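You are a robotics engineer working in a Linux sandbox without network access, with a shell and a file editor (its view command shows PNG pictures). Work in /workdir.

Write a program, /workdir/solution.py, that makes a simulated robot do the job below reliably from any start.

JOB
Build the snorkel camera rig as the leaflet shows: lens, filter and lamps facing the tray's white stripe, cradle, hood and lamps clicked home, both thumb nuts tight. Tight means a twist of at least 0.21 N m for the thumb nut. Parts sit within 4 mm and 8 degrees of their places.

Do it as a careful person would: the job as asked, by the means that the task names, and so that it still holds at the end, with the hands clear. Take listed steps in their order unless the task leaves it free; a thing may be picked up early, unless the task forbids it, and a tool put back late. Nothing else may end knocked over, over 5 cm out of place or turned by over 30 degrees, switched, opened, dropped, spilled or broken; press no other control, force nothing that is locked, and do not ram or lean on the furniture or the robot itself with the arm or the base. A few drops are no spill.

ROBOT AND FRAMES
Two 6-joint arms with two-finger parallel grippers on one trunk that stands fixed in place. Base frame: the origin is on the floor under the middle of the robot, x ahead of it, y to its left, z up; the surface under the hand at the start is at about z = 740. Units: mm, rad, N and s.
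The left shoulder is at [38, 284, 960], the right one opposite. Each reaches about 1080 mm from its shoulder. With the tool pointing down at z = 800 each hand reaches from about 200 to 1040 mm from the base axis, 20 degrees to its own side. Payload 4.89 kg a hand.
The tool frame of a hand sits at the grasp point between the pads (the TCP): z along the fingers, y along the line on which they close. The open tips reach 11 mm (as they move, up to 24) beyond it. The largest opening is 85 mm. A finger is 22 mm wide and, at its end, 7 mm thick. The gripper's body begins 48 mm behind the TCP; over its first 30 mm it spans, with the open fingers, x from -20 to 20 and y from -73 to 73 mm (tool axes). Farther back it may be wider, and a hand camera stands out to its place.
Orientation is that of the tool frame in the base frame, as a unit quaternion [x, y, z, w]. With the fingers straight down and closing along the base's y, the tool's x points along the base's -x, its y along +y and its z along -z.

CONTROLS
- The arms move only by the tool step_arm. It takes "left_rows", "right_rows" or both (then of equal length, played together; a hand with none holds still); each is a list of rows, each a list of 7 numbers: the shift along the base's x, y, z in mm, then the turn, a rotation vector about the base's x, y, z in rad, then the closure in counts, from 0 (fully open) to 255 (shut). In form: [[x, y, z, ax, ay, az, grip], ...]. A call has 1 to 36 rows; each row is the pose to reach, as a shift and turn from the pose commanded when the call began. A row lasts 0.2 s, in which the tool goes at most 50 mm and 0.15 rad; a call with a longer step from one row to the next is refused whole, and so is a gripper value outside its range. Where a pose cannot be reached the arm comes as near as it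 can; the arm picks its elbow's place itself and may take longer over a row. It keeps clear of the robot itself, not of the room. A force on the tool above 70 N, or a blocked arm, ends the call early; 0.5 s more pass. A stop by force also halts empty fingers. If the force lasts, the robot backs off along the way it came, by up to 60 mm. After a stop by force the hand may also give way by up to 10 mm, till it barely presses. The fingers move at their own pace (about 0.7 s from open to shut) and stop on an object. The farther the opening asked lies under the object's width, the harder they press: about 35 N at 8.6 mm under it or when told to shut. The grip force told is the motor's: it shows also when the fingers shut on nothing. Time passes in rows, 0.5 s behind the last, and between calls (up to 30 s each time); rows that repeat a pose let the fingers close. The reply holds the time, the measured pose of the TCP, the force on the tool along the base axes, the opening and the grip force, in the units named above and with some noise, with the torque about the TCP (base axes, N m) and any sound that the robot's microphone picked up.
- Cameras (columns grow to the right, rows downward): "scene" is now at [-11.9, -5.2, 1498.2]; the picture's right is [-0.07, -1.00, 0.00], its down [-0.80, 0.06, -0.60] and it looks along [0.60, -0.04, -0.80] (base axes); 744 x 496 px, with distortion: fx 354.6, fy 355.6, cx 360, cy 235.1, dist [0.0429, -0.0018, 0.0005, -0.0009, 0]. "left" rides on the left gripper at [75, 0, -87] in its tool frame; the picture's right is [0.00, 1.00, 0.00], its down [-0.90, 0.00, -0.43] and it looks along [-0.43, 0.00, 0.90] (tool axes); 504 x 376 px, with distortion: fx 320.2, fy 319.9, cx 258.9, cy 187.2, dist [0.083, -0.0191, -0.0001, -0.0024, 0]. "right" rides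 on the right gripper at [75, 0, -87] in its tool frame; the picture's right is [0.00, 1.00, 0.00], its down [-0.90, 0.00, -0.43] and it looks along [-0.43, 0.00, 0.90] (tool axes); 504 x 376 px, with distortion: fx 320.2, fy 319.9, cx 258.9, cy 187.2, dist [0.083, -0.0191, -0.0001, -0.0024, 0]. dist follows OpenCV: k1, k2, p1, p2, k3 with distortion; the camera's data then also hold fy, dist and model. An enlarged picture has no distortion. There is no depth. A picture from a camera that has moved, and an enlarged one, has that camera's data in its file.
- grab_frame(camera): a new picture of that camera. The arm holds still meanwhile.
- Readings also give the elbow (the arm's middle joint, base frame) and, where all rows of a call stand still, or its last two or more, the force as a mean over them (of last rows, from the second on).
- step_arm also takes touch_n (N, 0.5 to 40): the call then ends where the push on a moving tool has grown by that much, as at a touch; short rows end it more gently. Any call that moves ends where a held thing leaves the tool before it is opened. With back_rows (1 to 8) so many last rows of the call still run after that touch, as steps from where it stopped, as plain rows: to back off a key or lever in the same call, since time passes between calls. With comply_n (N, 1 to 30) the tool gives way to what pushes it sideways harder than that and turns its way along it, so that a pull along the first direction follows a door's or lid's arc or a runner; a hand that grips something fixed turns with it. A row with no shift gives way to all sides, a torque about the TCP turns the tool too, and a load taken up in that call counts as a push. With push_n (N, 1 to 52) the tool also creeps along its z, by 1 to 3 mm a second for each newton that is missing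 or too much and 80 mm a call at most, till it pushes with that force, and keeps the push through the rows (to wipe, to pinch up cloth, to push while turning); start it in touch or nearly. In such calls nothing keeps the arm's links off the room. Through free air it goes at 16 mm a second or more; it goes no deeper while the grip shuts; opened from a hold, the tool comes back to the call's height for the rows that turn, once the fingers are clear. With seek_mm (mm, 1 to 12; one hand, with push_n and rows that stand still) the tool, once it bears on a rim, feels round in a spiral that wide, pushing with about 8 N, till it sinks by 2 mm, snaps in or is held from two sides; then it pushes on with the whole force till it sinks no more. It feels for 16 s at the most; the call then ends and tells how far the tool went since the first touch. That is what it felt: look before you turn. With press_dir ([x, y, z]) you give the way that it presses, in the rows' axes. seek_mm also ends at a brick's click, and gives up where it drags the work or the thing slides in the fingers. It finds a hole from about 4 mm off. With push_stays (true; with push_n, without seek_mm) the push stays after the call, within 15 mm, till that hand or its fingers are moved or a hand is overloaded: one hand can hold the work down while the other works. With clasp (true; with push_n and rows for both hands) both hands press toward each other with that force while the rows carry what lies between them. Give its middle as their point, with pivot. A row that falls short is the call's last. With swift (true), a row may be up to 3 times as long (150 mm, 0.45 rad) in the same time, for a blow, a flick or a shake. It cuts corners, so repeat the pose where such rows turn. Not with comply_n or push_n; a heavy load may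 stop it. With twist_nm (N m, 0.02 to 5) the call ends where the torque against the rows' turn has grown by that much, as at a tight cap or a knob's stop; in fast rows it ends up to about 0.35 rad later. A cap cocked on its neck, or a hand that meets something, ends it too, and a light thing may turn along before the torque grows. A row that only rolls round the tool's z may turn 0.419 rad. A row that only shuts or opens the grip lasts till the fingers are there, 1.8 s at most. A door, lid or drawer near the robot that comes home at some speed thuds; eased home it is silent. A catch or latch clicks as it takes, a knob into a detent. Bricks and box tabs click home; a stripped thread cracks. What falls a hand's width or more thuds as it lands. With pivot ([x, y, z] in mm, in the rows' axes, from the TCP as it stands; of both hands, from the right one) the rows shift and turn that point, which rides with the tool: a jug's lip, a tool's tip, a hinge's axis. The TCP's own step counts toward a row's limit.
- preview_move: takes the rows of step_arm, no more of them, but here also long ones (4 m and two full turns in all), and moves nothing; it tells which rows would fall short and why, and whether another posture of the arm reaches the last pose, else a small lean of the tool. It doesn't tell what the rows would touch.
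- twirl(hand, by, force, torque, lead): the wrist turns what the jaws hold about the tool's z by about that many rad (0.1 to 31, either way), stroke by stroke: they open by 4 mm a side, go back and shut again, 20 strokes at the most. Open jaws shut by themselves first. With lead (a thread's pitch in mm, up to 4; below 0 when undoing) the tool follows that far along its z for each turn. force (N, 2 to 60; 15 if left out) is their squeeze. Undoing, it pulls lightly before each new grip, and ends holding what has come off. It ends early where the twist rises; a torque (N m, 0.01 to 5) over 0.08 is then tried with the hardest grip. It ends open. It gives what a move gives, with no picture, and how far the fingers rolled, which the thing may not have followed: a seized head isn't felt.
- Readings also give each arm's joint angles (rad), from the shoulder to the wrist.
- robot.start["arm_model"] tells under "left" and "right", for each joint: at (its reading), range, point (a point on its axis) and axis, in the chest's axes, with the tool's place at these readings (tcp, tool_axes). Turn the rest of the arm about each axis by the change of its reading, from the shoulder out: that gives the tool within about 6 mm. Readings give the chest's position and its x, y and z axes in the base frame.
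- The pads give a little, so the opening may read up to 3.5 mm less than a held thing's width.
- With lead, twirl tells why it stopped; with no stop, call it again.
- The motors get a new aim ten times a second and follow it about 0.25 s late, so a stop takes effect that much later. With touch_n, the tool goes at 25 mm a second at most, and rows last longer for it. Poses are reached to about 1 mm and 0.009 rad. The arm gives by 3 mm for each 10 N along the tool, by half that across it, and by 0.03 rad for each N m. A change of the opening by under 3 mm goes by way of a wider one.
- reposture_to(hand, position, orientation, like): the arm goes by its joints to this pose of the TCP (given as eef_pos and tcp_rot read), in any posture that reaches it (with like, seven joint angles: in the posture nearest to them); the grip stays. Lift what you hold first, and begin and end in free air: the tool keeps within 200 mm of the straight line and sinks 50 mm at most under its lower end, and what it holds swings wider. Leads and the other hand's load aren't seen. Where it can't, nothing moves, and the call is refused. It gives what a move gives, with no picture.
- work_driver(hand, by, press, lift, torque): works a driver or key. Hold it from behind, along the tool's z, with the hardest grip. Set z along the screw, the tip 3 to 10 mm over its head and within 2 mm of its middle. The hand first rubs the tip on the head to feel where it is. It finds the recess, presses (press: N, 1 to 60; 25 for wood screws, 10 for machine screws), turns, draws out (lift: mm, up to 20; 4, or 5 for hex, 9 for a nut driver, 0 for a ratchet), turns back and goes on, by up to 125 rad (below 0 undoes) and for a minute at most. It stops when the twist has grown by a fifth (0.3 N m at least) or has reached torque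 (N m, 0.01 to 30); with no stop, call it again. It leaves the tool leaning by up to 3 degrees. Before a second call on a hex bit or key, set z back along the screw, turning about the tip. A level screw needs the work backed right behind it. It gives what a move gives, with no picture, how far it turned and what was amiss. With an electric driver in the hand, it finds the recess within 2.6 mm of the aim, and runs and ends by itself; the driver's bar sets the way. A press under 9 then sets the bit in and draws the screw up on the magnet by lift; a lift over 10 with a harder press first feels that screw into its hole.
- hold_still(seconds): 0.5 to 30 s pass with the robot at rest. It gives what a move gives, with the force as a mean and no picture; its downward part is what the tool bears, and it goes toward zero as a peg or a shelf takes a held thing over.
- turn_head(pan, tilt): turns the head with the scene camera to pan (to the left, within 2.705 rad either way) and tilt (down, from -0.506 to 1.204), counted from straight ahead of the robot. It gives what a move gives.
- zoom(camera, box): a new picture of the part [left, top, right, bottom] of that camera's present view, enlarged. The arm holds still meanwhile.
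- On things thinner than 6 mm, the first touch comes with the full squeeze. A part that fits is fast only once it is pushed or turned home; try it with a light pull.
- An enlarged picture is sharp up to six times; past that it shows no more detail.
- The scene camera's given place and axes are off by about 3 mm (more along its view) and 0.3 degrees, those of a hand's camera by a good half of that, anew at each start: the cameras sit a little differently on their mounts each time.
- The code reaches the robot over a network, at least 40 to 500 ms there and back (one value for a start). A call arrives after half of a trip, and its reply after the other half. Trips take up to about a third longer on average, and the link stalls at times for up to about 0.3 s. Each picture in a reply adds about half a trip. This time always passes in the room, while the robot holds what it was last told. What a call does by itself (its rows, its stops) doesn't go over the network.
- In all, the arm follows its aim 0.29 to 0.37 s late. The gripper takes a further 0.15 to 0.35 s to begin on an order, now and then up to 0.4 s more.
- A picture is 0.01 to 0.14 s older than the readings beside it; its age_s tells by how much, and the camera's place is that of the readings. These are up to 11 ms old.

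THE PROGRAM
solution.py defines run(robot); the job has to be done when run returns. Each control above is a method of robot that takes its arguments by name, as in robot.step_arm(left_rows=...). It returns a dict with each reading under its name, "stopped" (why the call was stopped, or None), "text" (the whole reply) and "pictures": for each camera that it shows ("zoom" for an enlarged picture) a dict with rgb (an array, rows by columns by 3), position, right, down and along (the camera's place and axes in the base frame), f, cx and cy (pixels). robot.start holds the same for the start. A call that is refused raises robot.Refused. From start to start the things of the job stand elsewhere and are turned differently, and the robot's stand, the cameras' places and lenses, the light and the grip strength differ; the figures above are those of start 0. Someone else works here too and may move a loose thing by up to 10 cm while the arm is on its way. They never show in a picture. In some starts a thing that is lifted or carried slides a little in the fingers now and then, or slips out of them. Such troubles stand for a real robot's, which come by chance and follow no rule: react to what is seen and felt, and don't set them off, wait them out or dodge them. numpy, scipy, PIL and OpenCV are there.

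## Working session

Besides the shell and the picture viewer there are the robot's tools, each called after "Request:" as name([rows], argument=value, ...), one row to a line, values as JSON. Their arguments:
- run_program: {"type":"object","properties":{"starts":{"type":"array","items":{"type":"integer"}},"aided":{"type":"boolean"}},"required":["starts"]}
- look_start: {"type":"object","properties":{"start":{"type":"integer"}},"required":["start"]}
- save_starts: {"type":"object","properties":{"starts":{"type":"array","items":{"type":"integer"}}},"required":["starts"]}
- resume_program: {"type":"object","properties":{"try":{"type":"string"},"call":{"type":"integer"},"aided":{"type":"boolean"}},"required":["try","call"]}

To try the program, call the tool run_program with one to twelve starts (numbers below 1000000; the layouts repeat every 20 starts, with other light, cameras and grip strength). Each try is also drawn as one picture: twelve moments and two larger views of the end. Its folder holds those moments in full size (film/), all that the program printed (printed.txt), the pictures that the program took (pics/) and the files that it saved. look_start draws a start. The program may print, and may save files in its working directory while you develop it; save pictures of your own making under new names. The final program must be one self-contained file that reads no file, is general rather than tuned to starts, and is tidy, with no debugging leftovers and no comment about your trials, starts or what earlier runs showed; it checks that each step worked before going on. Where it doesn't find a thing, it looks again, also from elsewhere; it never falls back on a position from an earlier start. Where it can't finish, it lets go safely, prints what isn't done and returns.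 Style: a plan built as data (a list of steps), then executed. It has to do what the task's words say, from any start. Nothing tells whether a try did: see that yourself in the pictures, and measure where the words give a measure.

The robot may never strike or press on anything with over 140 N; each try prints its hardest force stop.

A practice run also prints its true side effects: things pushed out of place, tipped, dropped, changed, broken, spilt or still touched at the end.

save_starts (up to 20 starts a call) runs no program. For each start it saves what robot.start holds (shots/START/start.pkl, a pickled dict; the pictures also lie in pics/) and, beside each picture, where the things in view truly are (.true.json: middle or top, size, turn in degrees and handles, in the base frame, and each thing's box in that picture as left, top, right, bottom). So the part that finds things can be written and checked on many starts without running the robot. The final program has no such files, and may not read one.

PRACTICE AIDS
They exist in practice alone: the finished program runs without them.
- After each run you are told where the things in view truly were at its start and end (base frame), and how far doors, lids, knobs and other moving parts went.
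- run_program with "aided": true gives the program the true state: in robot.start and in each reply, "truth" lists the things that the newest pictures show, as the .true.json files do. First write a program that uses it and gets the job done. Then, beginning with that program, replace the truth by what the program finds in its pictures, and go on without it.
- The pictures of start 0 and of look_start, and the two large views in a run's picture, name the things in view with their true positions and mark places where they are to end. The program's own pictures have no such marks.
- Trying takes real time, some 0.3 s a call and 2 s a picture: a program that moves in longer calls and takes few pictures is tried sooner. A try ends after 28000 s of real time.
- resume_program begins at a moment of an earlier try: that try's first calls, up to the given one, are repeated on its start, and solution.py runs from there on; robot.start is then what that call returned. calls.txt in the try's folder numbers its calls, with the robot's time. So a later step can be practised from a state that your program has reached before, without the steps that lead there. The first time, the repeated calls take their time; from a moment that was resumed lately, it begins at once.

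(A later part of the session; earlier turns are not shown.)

```bash
cd /workdir && cat src/10_geometry.py src/20_parts.py src/21_gripper.py
```

```text
import itertools
from collections import Counter
from contextlib import suppress
from dataclasses import dataclass, replace
from functools import cached_property, lru_cache

import cv2
import numpy as np
from scipy.spatial import ConvexHull, cKDTree
from scipy.spatial.transform import Rotation


class Trouble(Exception):
    """Something did not go as it should."""


class Stuck(Exception):
    """The job can't be carried on."""


# ----------------------------------------------------------------------------
# Poses (4 x 4 matrices; mm and rad)
# ----------------------------------------------------------------------------

X, Y, Z = np.eye(3)
CUBE_TURNS = Rotation.create_group("O")


def pose(shift=(0, 0, 0), turn=(0, 0, 0)):
    T = np.eye(4)
    T[:3, :3] = cv2.Rodrigues(np.array(turn, float))[0]
    T[:3, 3] = shift
    return T


def frame(origin, x, y, z):
    T = np.eye(4)
    T[:3] = np.column_stack([x, y, z, origin])
    return T


def grid(*axes):
    return np.stack(np.meshgrid(*axes, indexing="ij"), -1).reshape(-1, len(axes))


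def planar(moves):
    """Poses for rows of (x, y, turn about z)."""
    poses = np.tile(np.eye(4), (len(moves), 1, 1))
    poses[:, :2, 3] = moves[:, :2]
    poses[:, 0, 0] = poses[:, 1, 1] = np.cos(moves[:, 2])
    poses[:, 1, 0] = np.sin(moves[:, 2])
    poses[:, 0, 1] = -poses[:, 1, 0]
    return poses


def spatial(shifts, turns):
    """Poses for rows of shifts and as many Rotations."""
    poses = np.tile(np.eye(4), (len(turns), 1, 1))
    poses[:, :3, 3], poses[:, :3, :3] = shifts, turns.as_matrix()
    return poses


def inverse(T):
    return frame(-T[:3, :3].T @ T[:3, 3], *T[:3, :3])


def apply(T, points):
    return np.asarray(points, float) @ T[:3, :3].T + T[:3, 3]


def shifted(T, by):
    return pose(by) @ T


def turn_between(A, B):
    """Rotation vector, in base axes, that takes pose A to pose B."""
    return Rotation.from_matrix(B[:3, :3] @ A[:3, :3].T).as_rotvec()


def heading(T):
    return np.arctan2(T[1, 0], T[0, 0])


def wrap(angle):
    return (angle + np.pi) % (2 * np.pi) - np.pi


def norm(v, axis=-1):
    return np.linalg.norm(v, axis=axis)


def unit(v):
    return v / (norm(v)[..., None] + 1e-12)


# ----------------------------------------------------------------------------
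# Shapes: unions of convex solids, less their hollows
# ----------------------------------------------------------------------------

class Solid:
    """A convex solid with a paint, and sample points along its edges."""

    def __init__(self, corners, paint, hollow=False, spacing=1.5):
        hull = ConvexHull(corners)
        self.corners, self.paint, self.hollow = corners, paint, hollow
        self.facets, self.normals = hull.simplices, hull.equations[:, :3]
        self.planes = np.unique(hull.equations.round(5) + 0.0, axis=0)
        i, k = np.nonzero(hull.neighbors > np.arange(len(hull.simplices))[:, None])
        sides = np.stack([self.normals[i], self.normals[hull.neighbors[i, k]]], 1)
        ends = np.stack([hull.simplices[i, (k + 1) % 3], hull.simplices[i, (k + 2) % 3]], 1)
        bent = (sides[:, 0] * sides[:, 1]).sum(1) < 0.9999
        sides, ends = sides[bent], ends[bent]
        along = corners[ends[:, 1]] - corners[ends[:, 0]]
        count = np.maximum(1, (norm(along) / spacing).round()).astype(int)
        edge = np.repeat(np.arange(len(ends)), count)
        self.ends = ends[edge]
        self.share = np.concatenate([(np.arange(n) + 0.5) / n for n in count])[:, None]
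        self.points = corners[self.ends[:, 0]] + self.share * along[edge]
        self.tangents, self.lengths = unit(along)[edge], (norm(along) / count)[edge]
        self.sides = -sides[edge] if hollow else sides[edge]
        self.crease = (self.sides[:, 0] * self.sides[:, 1]).sum(1) < 0.8

    def moved(self, T):
        return Solid(apply(T, self.corners), self.paint, self.hollow)

    def span(self, starts, eye, grow):
        """Where the lines from the starts (0) to the eye (1) enter and leave the solid."""
        height = starts @ self.planes[:, :3].T + self.planes[:, 3] - grow
        rise = (eye - starts) @ self.planes[:, :3].T + 1e-9
        at = -height / rise
        return np.where(rise < 0, at, 0).max(1).clip(0), np.where(rise > 0, at, 1).min(1).clip(None, 1)

    def scatter(self, count):
        """Evenly spread points on the surface, with their normals and the area that each stands for."""
        a, b, c = self.corners[self.facets].transpose(1, 0, 2)
        areas = np.cumsum(norm(np.cross(b - a, c - a)) / 2)
        k = np.arange(count) + 0.5
        facet = np.searchsorted(areas, k / count * areas[-1])
        out, across = np.sqrt(k * 0.7548777 % 1)[:, None], (k * 0.5698403 % 1)[:, None]
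        points = a[facet] + out * ((b - a)[facet] + across * (c - b)[facet])
        return points, self.normals[facet] * (-1 if self.hollow else 1), np.full(count, areas[-1] / count)

    def distance(self, points):
        return (points @ self.planes[:, :3].T + self.planes[:, 3]).max(-1)


def block(paint, x, y, z, radius=0.0, bevel=(0, 0), soft=False, axis=2, **more):
    """A box over the ranges x, y, z, its edges along the axis rounded, its two ends bevelled or soft."""
    ranges = np.roll([x, y, z], 2 - axis, 0).astype(float)
    middle, half = ranges.mean(1), np.ptp(ranges, axis=1) / 2
    steps = 1 if radius == 0 else 4 if radius < 3.5 else 7 if radius < 12 else 10
    corners = []
    for sign, size in zip((-1, 1), bevel):
        for slope in np.linspace(0, np.pi / 2, 1 if size == 0 else 4 if soft else 2):
            inset, level = size * (1 - np.cos(slope)), sign * (half[2] - size * (1 - np.sin(slope)))
            r = max(radius - inset, 0)
            for quarter, towards in enumerate([(1, 1), (-1, 1), (-1, -1), (1, -1)]):
                for a in (quarter + np.linspace(0, 1, steps)) * np.pi / 2:
                    rim = (half[:2] - inset - r) * towards + r * np.array([np.cos(a), np.sin(a)])
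                    corners.append([*rim, level])
    return Solid(np.roll(middle + corners, axis - 2, 1), paint, **more)


def disc(paint, radius, span, at=(0, 0), axis=2, **more):
    """A cylinder along the axis; `at` is its place in the two other coordinates."""
    ranges = [(c - radius, c + radius) for c in at]
    ranges.insert(axis, span)
    return block(paint, *ranges, radius=radius, axis=axis, **more)


def both(half, middle=0.0):
    return middle - half, middle + half


DIRECTIONS = unit(np.array([d for d in itertools.product(range(-2, 3), repeat=3) if np.abs(d).max() == 2], float))


class Shape:
    def __init__(self, *solids):
        self.solids = solids
        self.filled = [s for s in solids if not s.hollow]
        self.hollows = [s for s in solids if s.hollow]
        self.corners = np.vstack([s.corners for s in self.filled])
        self.low, self.high = self.corners.min(0), self.corners.max(0)
        self.middle, self.half = (self.low + self.high) / 2, (self.high - self.low) / 2
        self.radius = norm(self.corners - self.middle).max()
        for name in ("points", "tangents", "lengths", "sides", "crease"):
            setattr(self, name, np.concatenate([getattr(s, name) for s in solids]))

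    def hides(self, points, eye, slack=0.15):
        """Which points the shape hides from the eye (all in the shape's frame)."""
        hidden = np.zeros(len(points), bool)
        gaps = [s.span(points, eye, slack) for s in self.hollows]
        for solid in self.filled:
            enter, leave = solid.span(points, eye, -slack)
            through = enter < leave
            for gap_enter, gap_leave in gaps:
                through &= ~((gap_enter <= enter) & (leave <= gap_leave))
            hidden |= through
        return hidden

    def outline(self, eye):
        """Indices of the edge samples that show from the eye, as creases or as contours."""
        facing = np.einsum("nkd,nd->nk", self.sides, eye - self.points) > 0
        drawn = np.flatnonzero(np.where(self.crease, facing.any(1), facing[:, 0] != facing[:, 1]))
        return drawn[~self.hides(self.points[drawn], eye)]

    @cached_property
    def skin(self):
        """Points on the surface in mixed order, their paints, and the area that each shows towards DIRECTIONS."""
        counts = np.array([np.clip(12 * np.sqrt(s.scatter(1)[2][0]), 200, 1500) for s in self.solids])
        counts = (counts * min(1, 6000 / counts.sum())).astype(int)
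        points, normals, areas = map(np.concatenate, zip(*[s.scatter(n) for s, n in zip(self.solids, counts)]))
        paints = np.repeat([s.paint for s in self.solids], counts)
        real = self.holds(points - 0.05 * normals) & ~self.holds(points + 0.05 * normals)
        order = np.random.default_rng(0).permutation(np.flatnonzero(real))
        points, paints = points[order], paints[order]
        shown = np.maximum(DIRECTIONS @ normals[order].T, 0) * areas[order]
        for direction, area in zip(DIRECTIONS, shown):
            area[area > 0] *= ~self.hides(points[area > 0], self.middle + 2000 * direction)
        return points, paints, shown.astype(np.float32)

    @cached_property
    def cloud(self):
        """Points some 4 mm apart on the surface."""
        points = np.vstack([self.points, self.skin[0]])
        return points[np.unique((points / 4).round(), axis=0, return_index=True)[1]]

    def bottom(self, T):
        return apply(T, self.corners)[:, 2].min()

    def turned(self, T, turn):
        """The pose T, turned about the shape's middle and its own axes."""
        return T @ pose(self.middle, turn) @ pose(-self.middle)

    def holds(self, points):
        return (self.distance(points) < 0) & np.all([s.distance(points) > 0 for s in self.hollows], 0)

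    def distance(self, points):
        return np.min([s.distance(points) for s in self.filled], 0)


def distance_moved(shape, A, B):
    return norm(apply(A, shape.corners) - apply(B, shape.corners)).max()


# ----------------------------------------------------------------------------
# The things. Each has its origin under its middle, z up and its front at -y.
# ----------------------------------------------------------------------------

POST_X, POST_TOP, DECK = 118.0, 164.0, 14.0
RAIL_X = -6.45


def ring(paint, radius, height, bevel, bore):
    return Shape(disc(paint, radius, (0, height), bevel=(bevel, bevel)), disc(paint, bore, (0, height), hollow=True))


SHAPES = {
    "leaflet": Shape(
        Solid(np.array([(x, y + back, z) for x in both(210) for y, z in ((-98, 6), (50.5, 263)) for back in (0, 4)]), "paper"),
        Solid(np.array([(x, y, z) for x in both(150) for y, z in ((-92, 0), (100, 0), (40, 220))]), "dark"),
        block("white", both(209), (-92, 100), (0, 4))),
    "tray": Shape(
        block("blue", both(144.2), both(40.95), (2, DECK + 0.2), 14.9),
        block("white", both(125), (-40.8, -33.1), (DECK - 1, DECK + 0.3)),
        block("dark", both(21.6), both(10.55), (DECK, 18.8)),
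        *[disc("steel", 3.93, (DECK, POST_TOP), (x, 0), bevel=(0, 1)) for x in both(POST_X)]),
    "cradle": Shape(
        block("dark", both(45.8), both(24.1), (0, 10), 1),
        block("white", both(30), (-24.5, -23), (2, 8.5)),
        block("dark", both(40.8), both(19.8), (10, 24), 4.2),
        block("dark", (-37.15, 24.15), both(16.65), (10.2, 24), hollow=True),
        block("dark", (27.2, 37.4), both(16.65), (10.2, 24), hollow=True)),
    "camera": Shape(
        block("dark", both(29.4), both(15.3), (0, 13.9), 1.5, (1.5, 1.5), soft=True),
        block("white", both(29.2), (-10.4, 15.4), (2, 41.8), 3.1, (0, 3.1), soft=True),
        block("dark", both(25), (15, 15.6), (3, 37)),
        disc("dark", 11.9, (-14.5, -10.4), (0, 28), axis=1),
        disc("red", 5, (41, 42.8), (-16.05, 2.55))),
    "insert": Shape(block("mint", both(4), both(15.6), (0, 40.2), 2, (2, 2), soft=True)),
    "hood": Shape(
        block("glass", both(44.5), both(23.6), (0, 47), 3.4),
        block("glass", both(44.7), both(23.8), (47, 48.7)),
        block("dark", both(23.2, RAIL_X), (-31, -23.8), (2, 42)),
        block("dark", both(20.65, RAIL_X), (-29, -23.7), (5, 42), hollow=True),
        block("dark", both(16.2, RAIL_X), (-31, -23.6), (5, 42), hollow=True),
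        block("dark", (8.25, 35.7), both(6.8), (48.7, 61.8), 1, (0, 1), soft=True)),
    "filter": Shape(
        block("red", both(19.5), both(1.5), (0.3, 39.5)),
        block("red", both(17), both(1.55), (3, 39.5)),
        block("red", both(19.5), both(1.5), (39.5, 58))),
    "stand": Shape(block("wood", both(35.9), both(39.9), (0, 17.9), 4)),
    "weight": ring("brass", 21, 12, 1, 4.7),
    "grip": ring("dark", 14.5, 72, 2.1, 4.6),
    "bar": Shape(
        block("blue", both(138), both(14), (0, 10)),
        *[disc("blue", 5.1, (0, 10), (x, 0), hollow=True) for x in both(POST_X)]),
    "float": ring("orange", 26, 28, 3.8, 4.75),
    "nut": ring("steel", 15, 14, 1, 4.5),
    "lamp": Shape(
        disc("dark", 10.5, (0, 13.5)),
        block("yellow", both(17.8), both(21), (13.5, 43), 5.5, (5.5, 5.5), soft=True),
        disc("dark", 13, (-24.8, -21), (0, 28.3), axis=1),
        disc("white", 10.8, (-25, -24), (0, 28.3), axis=1),
        disc("dark", 4.9, (42, 43.9), (0, 10))),
}
SLOTS = {"filter": pose((0, -24.1, 6)), "insert": pose((0, 15.8, 6))}    # in the stand
# The turns about z that leave a part as it was.
ALL_ROUND = np.radians(np.arange(0, 360, 15))
SAME = {"weight": ALL_ROUND, "grip": ALL_ROUND, "float": ALL_ROUND, "nut": ALL_ROUND, "bar": (0, np.pi)}
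REVERSIBLE = {*SAME, "insert"}      # these have no top or bottom
# ----------------------------------------------------------------------------
# The robot: a hand in its tool frame, and an arm
# ----------------------------------------------------------------------------

LENS_MOUNT = frame((75, 0, -87.5), Y, unit(np.array([-0.9028, 0, -0.43])), unit(np.array([-0.43, 0, 0.9028])))
LENS_BOX = Solid(apply(LENS_MOUNT, grid(both(19), both(18), (-32, -0.5))), "hand")
BODY = [LENS_BOX, block("hand", (-56, -28), both(19), (-130, -79)), disc("hand", 41, (-205, -100))]


def fingertip(opening):
    """How far the tips reach beyond the TCP at this opening."""
    return np.sqrt(57.15 ** 2 - (opening / 2 - 5.2) ** 2) - 32.6


def pad(opening, side, layers=((0, 1.55), (1.55, 6.67))):
    """The end of one finger, exactly: rubber on a plate, its tip's corners rounded."""
    tip = fingertip(opening)
    rim = [(s * (6.1 + 4.9 * np.cos(a)), tip - 4.9 + 4.9 * np.sin(a)) for s in (-1, 1) for a in np.linspace(0, np.pi / 2, 5)]
    rim += [(x, tip - 37.6) for x in both(11)]
    return Shape(*[Solid(np.array([(x, side * (opening / 2 + y), z) for x, z in rim for y in layer]), "hand")
                   for layer in layers])


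@lru_cache(None)
def jaws(opening):
    inner, tip = opening / 2, fingertip(opening)
    link = [(inner + 2, tip - 38), (inner + 30, tip - 45), (72, 0.37 * (85 - opening) - 98), (8, -95)]
    solids = [block("hand", both(20), both(40), (-100, -48))]
    for s in (-1, 1):
        solids += [*pad(opening, s, [(0, 7.5)]).solids,
                   block("hand", both(9), sorted((s * (inner + 7), s * (inner + 14))), (tip - 42, tip - 7)),
                   Solid(np.array([(x, s * y, z) for x in both(19.5) for y, z in link]), "hand")]
    return Shape(*solids)


@lru_cache(None)
def hand_shape(opening):
    return Shape(*jaws(opening).solids, *BODY)
```

```bash
cd /workdir && cat src/22_arm.py src/30_fit.py src/31_paint.py
```

```text
SIDES = {"left": 1, "right": -1}
UPPER_ARM, FOREARM, WRIST_ROLL = 425.0, 392.0, 3.05


def tool_pose(place, yaw, tilt=0.0):
    """Fingers down, the camera behind them; a tilt under zero takes the camera low and the tips ahead."""
    return pose(place, yaw * Z) @ np.diag([-1.0, 1, -1, 1]) @ pose(turn=tilt * Y)


class Posture:
    """How an arm stands for a pose of its tool."""

    def __init__(self, side, T):
        sign, along = SIDES[side], T[:3, 2]
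        base, wrist = np.array([60, 420 * sign, 960]), T[:3, 3] - 242 * along
        out = wrist - base
        self.swing = np.arctan2(out[1], out[0]) + sign * np.arcsin(min(134 / norm(out[:2]), 1))
        ahead, across, _ = pose(turn=self.swing * Z)[:3, :3].T
        link = unit(np.cross(along, across))
        knuckle = wrist - 100 * link
        forward, up = (knuckle - base) @ ahead, knuckle[2] - base[2]
        span = np.hypot(forward, up)
        stoop = np.arctan2(forward, up) - np.arccos(min((UPPER_ARM ** 2 + span ** 2 - FOREARM ** 2) / (2 * UPPER_ARM * span), 1))
        upper, inward = UPPER_ARM * (np.sin(stoop) * ahead + np.cos(stoop) * Z), -sign * across
        elbow, outer = base + 7 * inward + upper, knuckle - 127 * inward
        self.roll = np.arctan2(-T[:3, 0] @ np.cross(link, along), -T[:3, 0] @ link)
        self.spare = min(UPPER_ARM + FOREARM - span - 4, forward - 190, knuckle[0] - 190, sign * knuckle[1] + 330,
                         150 * (WRIST_ROLL - 0.06 - abs(self.roll)))
        self.shoulder = [(base - 170 * Z, base + 30 * Z, 80), (base, base + 138 * inward, 80),
                         (base + 138 * inward, base + 138 * inward + upper, 75)]
        self.limbs = [(elbow, outer, 55), (outer - 20 * inward, knuckle, 50), (knuckle - 25 * link, wrist, 50),
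                      (wrist - 25 * along, wrist + 50 * along, 48)]
# ----------------------------------------------------------------------------
# Fitting shapes to the edges in pictures
# ----------------------------------------------------------------------------

def sample(image, uv):
    uv = uv.astype(np.float32)
    flat = uv.reshape(-1, 2)
    rows = np.resize(flat, (-(-len(flat) // 1024), 1024, 2))
    values = cv2.remap(image, rows, None, cv2.INTER_LINEAR)
    return values.reshape(rows.size // 2, -1)[:len(flat)].reshape(*uv.shape[:-1], -1)


class View:
    """An enlarged picture (these have no distortion) with its camera's pose."""

    def __init__(self, picture, mount=np.eye(4)):
        axes = np.column_stack([picture["right"], picture["down"], picture["along"]])
        self.told = frame(picture["position"], *Rotation.from_matrix(axes).as_matrix().T)
        self.camera = self.told @ mount
        self.rgb = np.asarray(picture["rgb"], np.float32)
        self.f, self.centre = picture["f"], np.array([picture["cx"], picture["cy"]]) - 0.5
        self.size = np.array(self.rgb.shape[1::-1])
        self.fixtures, self.blockers = [], []   # the robot and the things that may hide a shape, as (shape, pose)
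        self._slopes = {}

    def pixels(self, local):
        return self.f * local[..., :2] / np.maximum(local[..., 2:], 1) + self.centre

    def project(self, points):
        return self.pixels(apply(inverse(self.camera), points))

    def reach(self, point):
        return norm(point - self.camera[:3, 3])

    def inside(self, uv, margin=0):
        return ((uv >= margin) & (uv <= self.size - 1 - margin)).all(-1)

    def at_height(self, uv, z):
        flat = (np.asarray(uv, float) - self.centre) / self.f
        rays = np.concatenate([flat, np.ones_like(flat[..., :1])], -1) @ self.camera[:3, :3].T
        return self.camera[:3, 3] + rays * (z - self.camera[2, 3]) / np.minimum(rays[..., 2:], -1e-3)

    def silhouette(self, solid, T):
        mask = np.zeros(self.size[::-1], np.uint8)
        cv2.fillConvexPoly(mask, cv2.convexHull(self.project(apply(T, solid.corners)).clip(-2e4, 2e4).round().astype(np.int32)), 1)
        return cv2.dilate(mask, np.ones((3, 3))) > 0

    def shadow(self, capsules):
        mask = np.zeros(self.size[::-1], np.uint8)
        for a, b, radius in capsules:
            points = apply(inverse(self.camera), np.vstack([a + radius * DIRECTIONS, b + radius * DIRECTIONS]))
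            if (points[:, 2] > 20).any():
                cv2.fillConvexPoly(mask, cv2.convexHull(self.pixels(points[points[:, 2] > 20]).round().astype(np.int32)), 1)
        return mask > 0

    def blocked(self, points):
        """Which of these points (base frame) lie behind a known thing."""
        hidden = np.zeros(len(points), bool)
        eye = self.camera[:3, 3]
        rays = unit(points - eye)
        for shape, T in self.fixtures + self.blockers:
            near = norm(np.cross(rays, apply(T, shape.middle) - eye)) < shape.radius
            if near.any():
                hidden[near] |= shape.hides(apply(inverse(T), points[near]), apply(inverse(T), eye), 0.0)
        return hidden

    def edge_strength(self, uv, normals, blur):
        """How sharply the colour changes across (and not along) a line at these pixels: as such, and for its brightness."""
        if blur not in self._slopes:
            smooth = cv2.GaussianBlur(self.rgb, (0, 0), blur)
            self._slopes[blur] = [smooth] + [cv2.Sobel(smooth, -1, *order) * blur / 8 for order in ((1, 0), (0, 1))]
        colour, du, dv = (sample(image, uv) for image in self._slopes[blur])
        nu, nv = normals[..., :1], normals[..., 1:]
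        across, along = du * nu + dv * nv, du * nv - dv * nu
        return norm(across), np.maximum(norm(across / (colour + 25)) - norm(along / (colour + 25)), 0)

    def edges(self, shape, T, margin=4):
        """The shape's edge samples that this picture should show."""
        index = shape.outline(apply(inverse(T), self.camera[:3, 3]))
        points = apply(T, shape.points[index])
        return index[self.inside(self.project(points), margin) & ~self.blocked(points)]

    def edge_lines(self, shape, seen_as, index):
        """Pixels, their normals and their lengths in mm, of edge samples of a shape posed in the camera's frame."""
        local = apply(seen_as, shape.points[index])
        uv = self.pixels(local)
        along = self.pixels(local + 0.1 * shape.tangents[index] @ seen_as[:3, :3].T) - uv
        scale = local[:, 2] / self.f
        return uv, unit(along[:, ::-1] * (1, -1)), shape.lengths[index] * norm(along) * scale / 0.1, scale


class Match:
    """The picture's edges near those of a shape: for each sample, the peaks across its line."""

    def __init__(self, view, shape, seen_as, reach):
        self.view, self.shape = view, shape
        self.index = view.edges(shape, view.camera @ seen_as)
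        self.uv, self.normals, self.weight, self.scale = view.edge_lines(shape, seen_as, self.index)
        self.peaks = self.strength = np.zeros((0, 1))
        if len(self.index):
            span = int(np.clip(reach / np.median(self.scale), 2, 40)) + 1
            steps = np.arange(-span, span + 1.0)
            slope, contrast = view.edge_strength(self.uv[:, None] + steps[:, None] * self.normals[:, None], self.normals[:, None], 1.0)
            before, at, after, contrast = slope[:, :-2], slope[:, 1:-1], slope[:, 2:], contrast[:, 1:-1]
            is_peak = (at > before) & (at >= after)
            between = (before - after) / np.minimum(2 * (before - 2 * at + after), -1e-6)
            self.peaks = (steps[1:-1] + between * is_peak) * self.scale[:, None]
            self.strength = is_peak * contrast ** 2 / (contrast ** 2 + 0.04 ** 2)

    def offsets(self, seen_as):
        uv = self.view.pixels(apply(seen_as, self.shape.points[self.index]))
        return ((uv - self.uv) * self.normals).sum(1) * self.scale

    def pull(self, offsets, spread):
        """For each sample: how far off its edge lies (mm), and how sure that is (0 to 1)."""
        gaps = self.peaks - offsets[:, None]
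        odds = self.strength * np.exp(-0.5 * (gaps / np.maximum(spread, 0.6 * self.scale[:, None])) ** 2)
        total = odds.sum(1)
        return (odds * gaps).sum(1) / (total + 1e-9), total / (total + 0.15)


def fit(sightings, sigma, spreads=(1.6, 0.9, 0.5, 0.3), start=None):
    """Finds the parameters x (prior: zero, with these sigmas) that best lay shapes on the pictures' edges.

    sightings(x) lists (view, shape, pose in the camera's frame). Returns x and the share of the edges found,
    in which those count extra that tell of the least certain parameter.
    """
    sigma = np.asarray(sigma, float)
    x = np.zeros(len(sigma)) if start is None else np.array(start, float)
    found = 0.0
    for spread in spreads:
        matches = [Match(*seen, 2.5 * spread + 0.5) for seen in sightings(x)]
        weight = np.concatenate([m.weight for m in matches])
        if weight.sum() < 10:
            return x, 0.0

        def offsets(x):
            return [m.offsets(seen[2]) for m, seen in zip(matches, sightings(x))]

        here = np.concatenate(offsets(x))
        slopes = np.array([(np.concatenate(offsets(x + 1e-4 * d)) - here) / 1e-4 for d in np.eye(len(x))]).T
        for _ in range(5):
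            gap, sure = np.concatenate([m.pull(o, spread) for m, o in zip(matches, offsets(x))], 1)
            weighted = slopes.T * weight * sure / (0.5 + spread) ** 2
            x = x + np.linalg.solve(weighted @ slopes + np.diag(sigma ** -2), weighted @ gap - x / sigma ** 2)
        overall, telling = weight @ sure / weight.sum(), slopes.T ** 2 * weight
        found = np.sqrt(overall * ((telling @ sure + overall / sigma ** 2) / (telling.sum(1) + sigma ** -2)).min())
    return x, found


def settle(views, shape, T, sigma, spreads, about=None):
    """Lays a shape on its edges; sigma is how far it may shift and turn, in its own frame or the given one."""
    about = T if about is None else about
    free = np.flatnonzero(sigma)

    def moved(x):
        return about @ pose(*(x @ np.eye(6)[free]).reshape(2, 3)) @ inverse(about) @ T

    x, found = fit(lambda x: [(view, shape, inverse(view.camera) @ moved(x)) for view in views], np.array(sigma)[free], spreads)
    return moved(x), found


def trace(view, shape, T, reach, turn):
    """The pose within a reach and a turn of T, on the same level, whose outline lies on the clearest edges."""
    index = view.edges(shape, T, -np.inf)
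    index = index[::len(index) // 100 + 1]
    normals = view.edge_lines(shape, inverse(view.camera) @ T, index)[1]
    shifts = np.arange(-reach, reach + 1, 5.0)
    scores, poses = [], []
    for angle in np.arange(-turn, turn, 5 / shape.radius):
        tried = T @ planar(grid(shifts, shifts, [angle]))
        uv = view.project(shape.points[index] @ tried[0, :3, :3].T + tried[:, None, :3, 3])
        strength = view.edge_strength(uv, normals, 2.0)[1] ** 2
        score = np.where(view.inside(uv, 4), strength / (strength + 0.02 ** 2), 0.5).mean(1)
        scores.append(score.max())
        poses.append(tried[score.argmax()])
    return poses[np.argmax(scores)]


def stitch(pictures):
    """One picture out of several enlarged ones of a camera that stood still."""
    f = pictures[0]["f"]
    spans = np.array([(np.array([(0, 0), p["rgb"].shape[1::-1]]) - (p["cx"], p["cy"])) * f / p["f"] for p in pictures])
    low, high = spans[:, 0].min(0), spans[:, 1].max(0)
    size = tuple((high - low).astype(int))
    total, weight = 0.0, 1e-9
    for picture, span in zip(pictures, spans):
        scale = f / picture["f"]
        warp = np.column_stack([np.eye(2) * scale, span[0] - low + (scale - 1) / 2])
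        inset = np.minimum.outer(*[np.minimum(np.arange(n), np.arange(n)[::-1]) for n in picture["rgb"].shape[:2]])
        share = cv2.warpAffine(inset.clip(0.01, 30).astype(np.float32) ** 2, warp, size)[..., None]
        total = total + share * cv2.warpAffine(picture["rgb"], warp, size, borderMode=cv2.BORDER_REPLICATE)
        weight = weight + share
    return dict(pictures[0], rgb=total / weight, cx=-low[0], cy=-low[1])
# ----------------------------------------------------------------------------
# Finding shapes by their colours
# ----------------------------------------------------------------------------

# How each paint looks, against the table's colour: means and spreads of (brightness, redness, blueness).
PAINTS = {
    "table": [((0, 0, 0), (0.1, 0.018, 0.022)), ((-0.25, 0.01, -0.01), (0.3, 0.03, 0.04))],
    "blue": [((-0.75, -0.65, 0.6), (0.35, 0.15, 0.13)), ((0, -0.45, 0.35), (0.4, 0.2, 0.2))],
    "brass": [((-0.7, 0.19, -0.72), (0.35, 0.06, 0.2)), ((0.1, 0.1, -0.5), (0.3, 0.07, 0.25))],
    "yellow": [((-0.35, 0.09, -1.05), (0.2, 0.05, 0.2)), ((-0.7, 0.13, -0.8), (0.4, 0.07, 0.3))],
    "orange": [((-0.6, 0.72, -0.85), (0.25, 0.12, 0.2)), ((-1.1, 0.72, -0.55), (0.4, 0.18, 0.25))],
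    "red": [((-1.2, 1.2, -0.1), (0.4, 0.45, 0.15)), ((-0.7, 0.65, 0), (0.4, 0.2, 0.13))],
    "dark": [((-1.8, -0.02, 0.06), (0.4, 0.08, 0.1)), ((-0.95, -0.1, 0.17), (0.3, 0.05, 0.08))],
    "glass": [((-0.38, -0.13, 0.08), (0.17, 0.04, 0.04)), ((-0.5, -0.18, 0.1), (0.3, 0.07, 0.06))],
    "mint": [((-0.05, -0.25, -0.1), (0.2, 0.07, 0.06)), ((-0.5, -0.22, -0.18), (0.35, 0.1, 0.1))],
    "steel": [((-0.1, -0.03, 0.09), (0.3, 0.035, 0.035)), ((-0.55, 0.02, 0.02), (0.25, 0.035, 0.05)),
              ((0.42, -0.11, 0.15), (0.15, 0.03, 0.035))],
    "white": [((0.25, -0.08, 0.13), (0.17, 0.035, 0.045)), ((-0.4, -0.03, 0.06), (0.3, 0.04, 0.05))],
    "wood": [((-0.3, 0.16, -0.19), (0.2, 0.035, 0.05)), ((-0.9, 0.2, -0.27), (0.35, 0.05, 0.07))],
}


def largest_patch(mask):
    count, labels, stats, _ = cv2.connectedComponentsWithStats(mask)
    if count < 2:
        raise Trouble("the picture shows nothing that is known")
    return np.argwhere(labels == 1 + stats[1:, cv2.CC_STAT_AREA].argmax())[:, ::-1].astype(np.int32)


class Colours:
    """For each pixel of a view, the evidence for each paint."""

    def __init__(self, view, table_colour):
        self.view = view
        shade = np.log(cv2.GaussianBlur(view.rgb, (0, 0), 0.8) + 12) - table_colour.astype(np.float32)
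        look = np.dstack([shade.mean(2), shade[..., 0] - shade[..., 1], shade[..., 2] - shade[..., 1]])
        odds = {paint: sum((1 + (((look - np.float32(mean)) / np.float32(spread)) ** 2).sum(2) / 8) ** -5.5
                           / np.float32(np.prod(spread)) for mean, spread in looks) for paint, looks in PAINTS.items()}
        other = odds["table"] + 0.05 * sum(odds.values()) + 0.3
        self.bare = odds["table"] > 0.5 * sum(odds.values()) + 30
        self.evidence = {paint: np.log((odds[paint] + 0.1) / other).clip(-2, 2) for paint in PAINTS}
        lines = cv2.morphologyEx(look[..., 0], cv2.MORPH_BLACKHAT, np.ones((9, 9))) > 0.12
        self.printed = cv2.erode(cv2.morphologyEx(lines.astype(np.uint8), cv2.MORPH_CLOSE, np.ones((41, 41))), np.ones((31, 31)))
        self.evidence["paper"] = 4.0 * cv2.dilate(self.printed, np.ones((41, 41))) - 2
        self.open = np.ones(self.bare.shape, np.uint8)

    def rim_of_table(self):
        """The pixels at the corners of the table's outline."""
        return cv2.convexHull(largest_patch(cv2.erode(self.bare * self.open, np.ones((5, 5)))))[:, 0]

    def foot_of_print(self, level):
        """Where the largest printed area, under its middle, meets the table."""
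        u, v = largest_patch(self.printed * self.open).T
        lowest = [v[u == column].max() for column in np.unique(u)]
        return self.view.at_height((np.median(u[v > np.median(v)]), np.median(lowest) + 15), level)

    def cover(self, shape, T, wholly=True):
        """Leaves out the pixels that a known thing explains: all that it spans, or those of them that have its paints."""
        for solid in shape.filled:
            explained = self.view.silhouette(solid, T)
            if not wholly and solid.paint not in ("hand", "paper"):
                explained &= self.evidence[solid.paint] > -0.7
            self.open[explained] = 0

    def score(self, shape, poses, count=None):
        """For each pose, the evidence summed over the shape's visible skin, and how large that skin looks."""
        if len(poses) > 1000:
            return np.hstack([self.score(shape, some, count) for some in np.array_split(poses, len(poses) // 500)])
        points, paints, shown = shape.skin
        seen_as = (inverse(self.view.camera) @ poses).astype(np.float32)
        towards = -np.einsum("nij,ni->nj", seen_as[:, :3, :3], seen_as[:, :3, 3]) - shape.middle
        areas = shown[(towards @ DIRECTIONS.T).argmax(1), :count] * len(points) / len(points[:count])
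        local = points[:count].astype(np.float32) @ seen_as[:, :3, :3].transpose(0, 2, 1) + seen_as[:, None, :3, 3]
        uv = self.view.pixels(local).round()
        u, v = uv.clip(0, self.view.size - 1).astype(int).transpose(2, 0, 1)
        areas = areas * self.view.inside(uv) * self.open[v, u] * (1000 / local[..., 2]) ** 2
        total = 0
        for paint in set(paints[:count]):
            k = np.flatnonzero(paints[:count] == paint)
            total = total + (areas[:, k] * self.evidence[paint][v[:, k], u[:, k]]).sum(1)
        return total, areas.sum(1)

    def guesses(self, shape, T, reach, turn, plane=None):
        """Likely poses within a reach and a turn of T, which is moved in its own xy-plane or in the given one."""
        plane = T if plane is None else plane
        step = np.array([1, 1, 0]) * np.clip(reach / 4, 2, 14) + (0, 0, min(turn / 3, 16 / shape.radius, 0.3) + 1e-9)
        shifts = np.arange(-round(reach / step[0]), round(reach / step[0]) + 1)
        turns = np.arange(-round(turn / step[2]), round(turn / step[2]) + 1)
        moves = grid(shifts, shifts, turns) * step
        near = grid((0, -1, 1), (0, -1, 1), (0, -1, 1) if turn else (0,)) * step

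        def rate(moves, count):
            return self.score(shape, plane @ planar(moves) @ inverse(plane) @ T, count)[0]

        scores, found = rate(moves, 200), []
        while len(found) < (6 if turn > 1 else 2) and scores.max() > 0:
            move = moves[scores.argmax()]
            scores[(norm(moves[:, :2] - move[:2]) < 2.5 * step[0]) & (abs(wrap(moves[:, 2] - move[2])) < 0.8)] = 0
            for scale, count in ((0.5, 600), (0.25, 1200), (0.1, None)):
                for _ in range(8):
                    best = rate(move + scale * near, count).argmax()
                    move = move + scale * near[best]
                    if best == 0:
                        break
            found.append(plane @ planar(move[None])[0] @ inverse(plane) @ T)
        return found

    def spots(self, shape, height, count):
        """Places on a level plane where the shape's paints gather."""
        _, paints, shown = shape.skin
        share = {paint: shown[:, paints == paint].sum() / shown.sum() for paint in set(paints)}
        heat = sum(s * self.evidence[paint].clip(0) for paint, s in share.items()) * self.open
        distance = self.view.reach(self.view.at_height(self.view.size / 2, height))
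        size = 0.4 * shape.radius * self.view.f / distance
        shrink = max(1, int(size / 3))
        heat = cv2.GaussianBlur(cv2.blur(heat, (shrink, shrink))[::shrink, ::shrink], (0, 0), size / shrink)
        v, u = np.nonzero((heat == cv2.dilate(heat, np.ones((7, 7)))) & (heat > 0.3 * heat.max() + 1e-3))
        return self.view.at_height(np.column_stack([u, v])[np.argsort(-heat[v, u])[:count]] * shrink, height)

    def judge(self, shape, guesses, sigma=(4, 4, 0, 0, 0, 0.1), about=None):
        """Settles the better guesses on the picture's edges; gives those that will do as (merit, pose)."""
        if not guesses:
            return []
        scores = self.score(shape, np.array(guesses))[0]
        spreads = np.array([3, 2, 1.2, 0.7]) * max(self.view.reach(guesses[0][:3, 3]) / self.view.f, 0.6)
        good = []
        for k in np.argsort(-scores)[:4]:
            if scores[k] >= scores.max() - 0.3 * abs(scores.max()):
                T, share = settle([self.view], shape, guesses[k], sigma, spreads, about)
                (score,), (area,) = self.score(shape, T[None])
                if will_do(score, area, share):
                    good.append(((score + area) * share, T))
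        return good


def will_do(score, area, share):
    return share > 0.42 and score / (area + 1e-9) + 4 * share > 2.4


def best(judged):
    return max(judged, key=lambda entry: entry[0])[1] if judged else None


def tumble(seen, shape, level):
    """Likely poses, the best first, of a shape that may lie anyhow: many random ones climb on the colours of several views."""
    rng = np.random.default_rng(0)
    spots = np.vstack([colours.spots(shape, level + height, 2) for colours in seen for height in (15, 50, 100, 150)]).repeat(150, 0)
    if not len(spots):
        return []
    turns = Rotation.from_euler("xyz", rng.normal(0, (0.2, 0.2, 9), spots.shape)) * CUBE_TURNS[rng.integers(24, size=len(spots))]
    poses, corners = spatial(spots, turns), shape.corners - shape.middle

    def rate(poses, count):
        poses[:, 2, 3] = np.maximum(poses[:, 2, 3], level - (poses[:, 2, :3] @ corners.T).min(1))
        return sum(colours.score(shape, poses @ pose(-shape.middle), count)[0] for colours in seen)

    for keep, step, count in ((500, 8, 200), (200, 4, 400), (80, 2, 800), (40, 1, 1600)):
        scores = rate(poses, count)
        order = np.argsort(-scores)[:keep]
        poses, scores = poses[order], scores[order]
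        for _ in range(25):
            moves = rng.normal(0, step, (2, len(poses), 3)) * (rng.random((2, len(poses), 3)) < 0.5)
            tried = poses @ spatial(moves[0], Rotation.from_rotvec(moves[1] / np.maximum(np.hypot(*[np.roll(shape.half, k) for k in (1, 2)]), 15)))
            rated = rate(tried, count)
            poses[rated > scores], scores = tried[rated > scores], np.maximum(rated, scores)
    return [poses[k] @ pose(-shape.middle) for k in np.argsort(-scores) if scores[k] > 0]


def any_pose(seen, shape, level, guesses):
    """The pose of a shape that may lie anyhow; None if the views don't show it."""
    views, judged, distinct = [colours.view for colours in seen], [], []

    def judge(guess):
        T, share = settle(views, shape, guess, (4, 4, 4, 0.15, 0.15, 0.15), (3, 2, 1.2, 0.7), guess @ pose(shape.middle))
        score, area = np.sum([colours.score(shape, T[None]) for colours in seen], (0, 2))
        if will_do(score, area, share) and shape.bottom(T) > level - 3:
            judged.append(((score + area) * share, T))

    for T in tumble(seen, shape, level):
        if len(distinct) < 8 and all(distance_moved(shape, T, other) > 6 for other in distinct):
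            distinct.append(T)
    for T in guesses + distinct:
        judge(T)
    for axis in np.eye(3) if judged else []:
        judge(shape.turned(best(judged), np.pi * axis))
    return best(judged)
```

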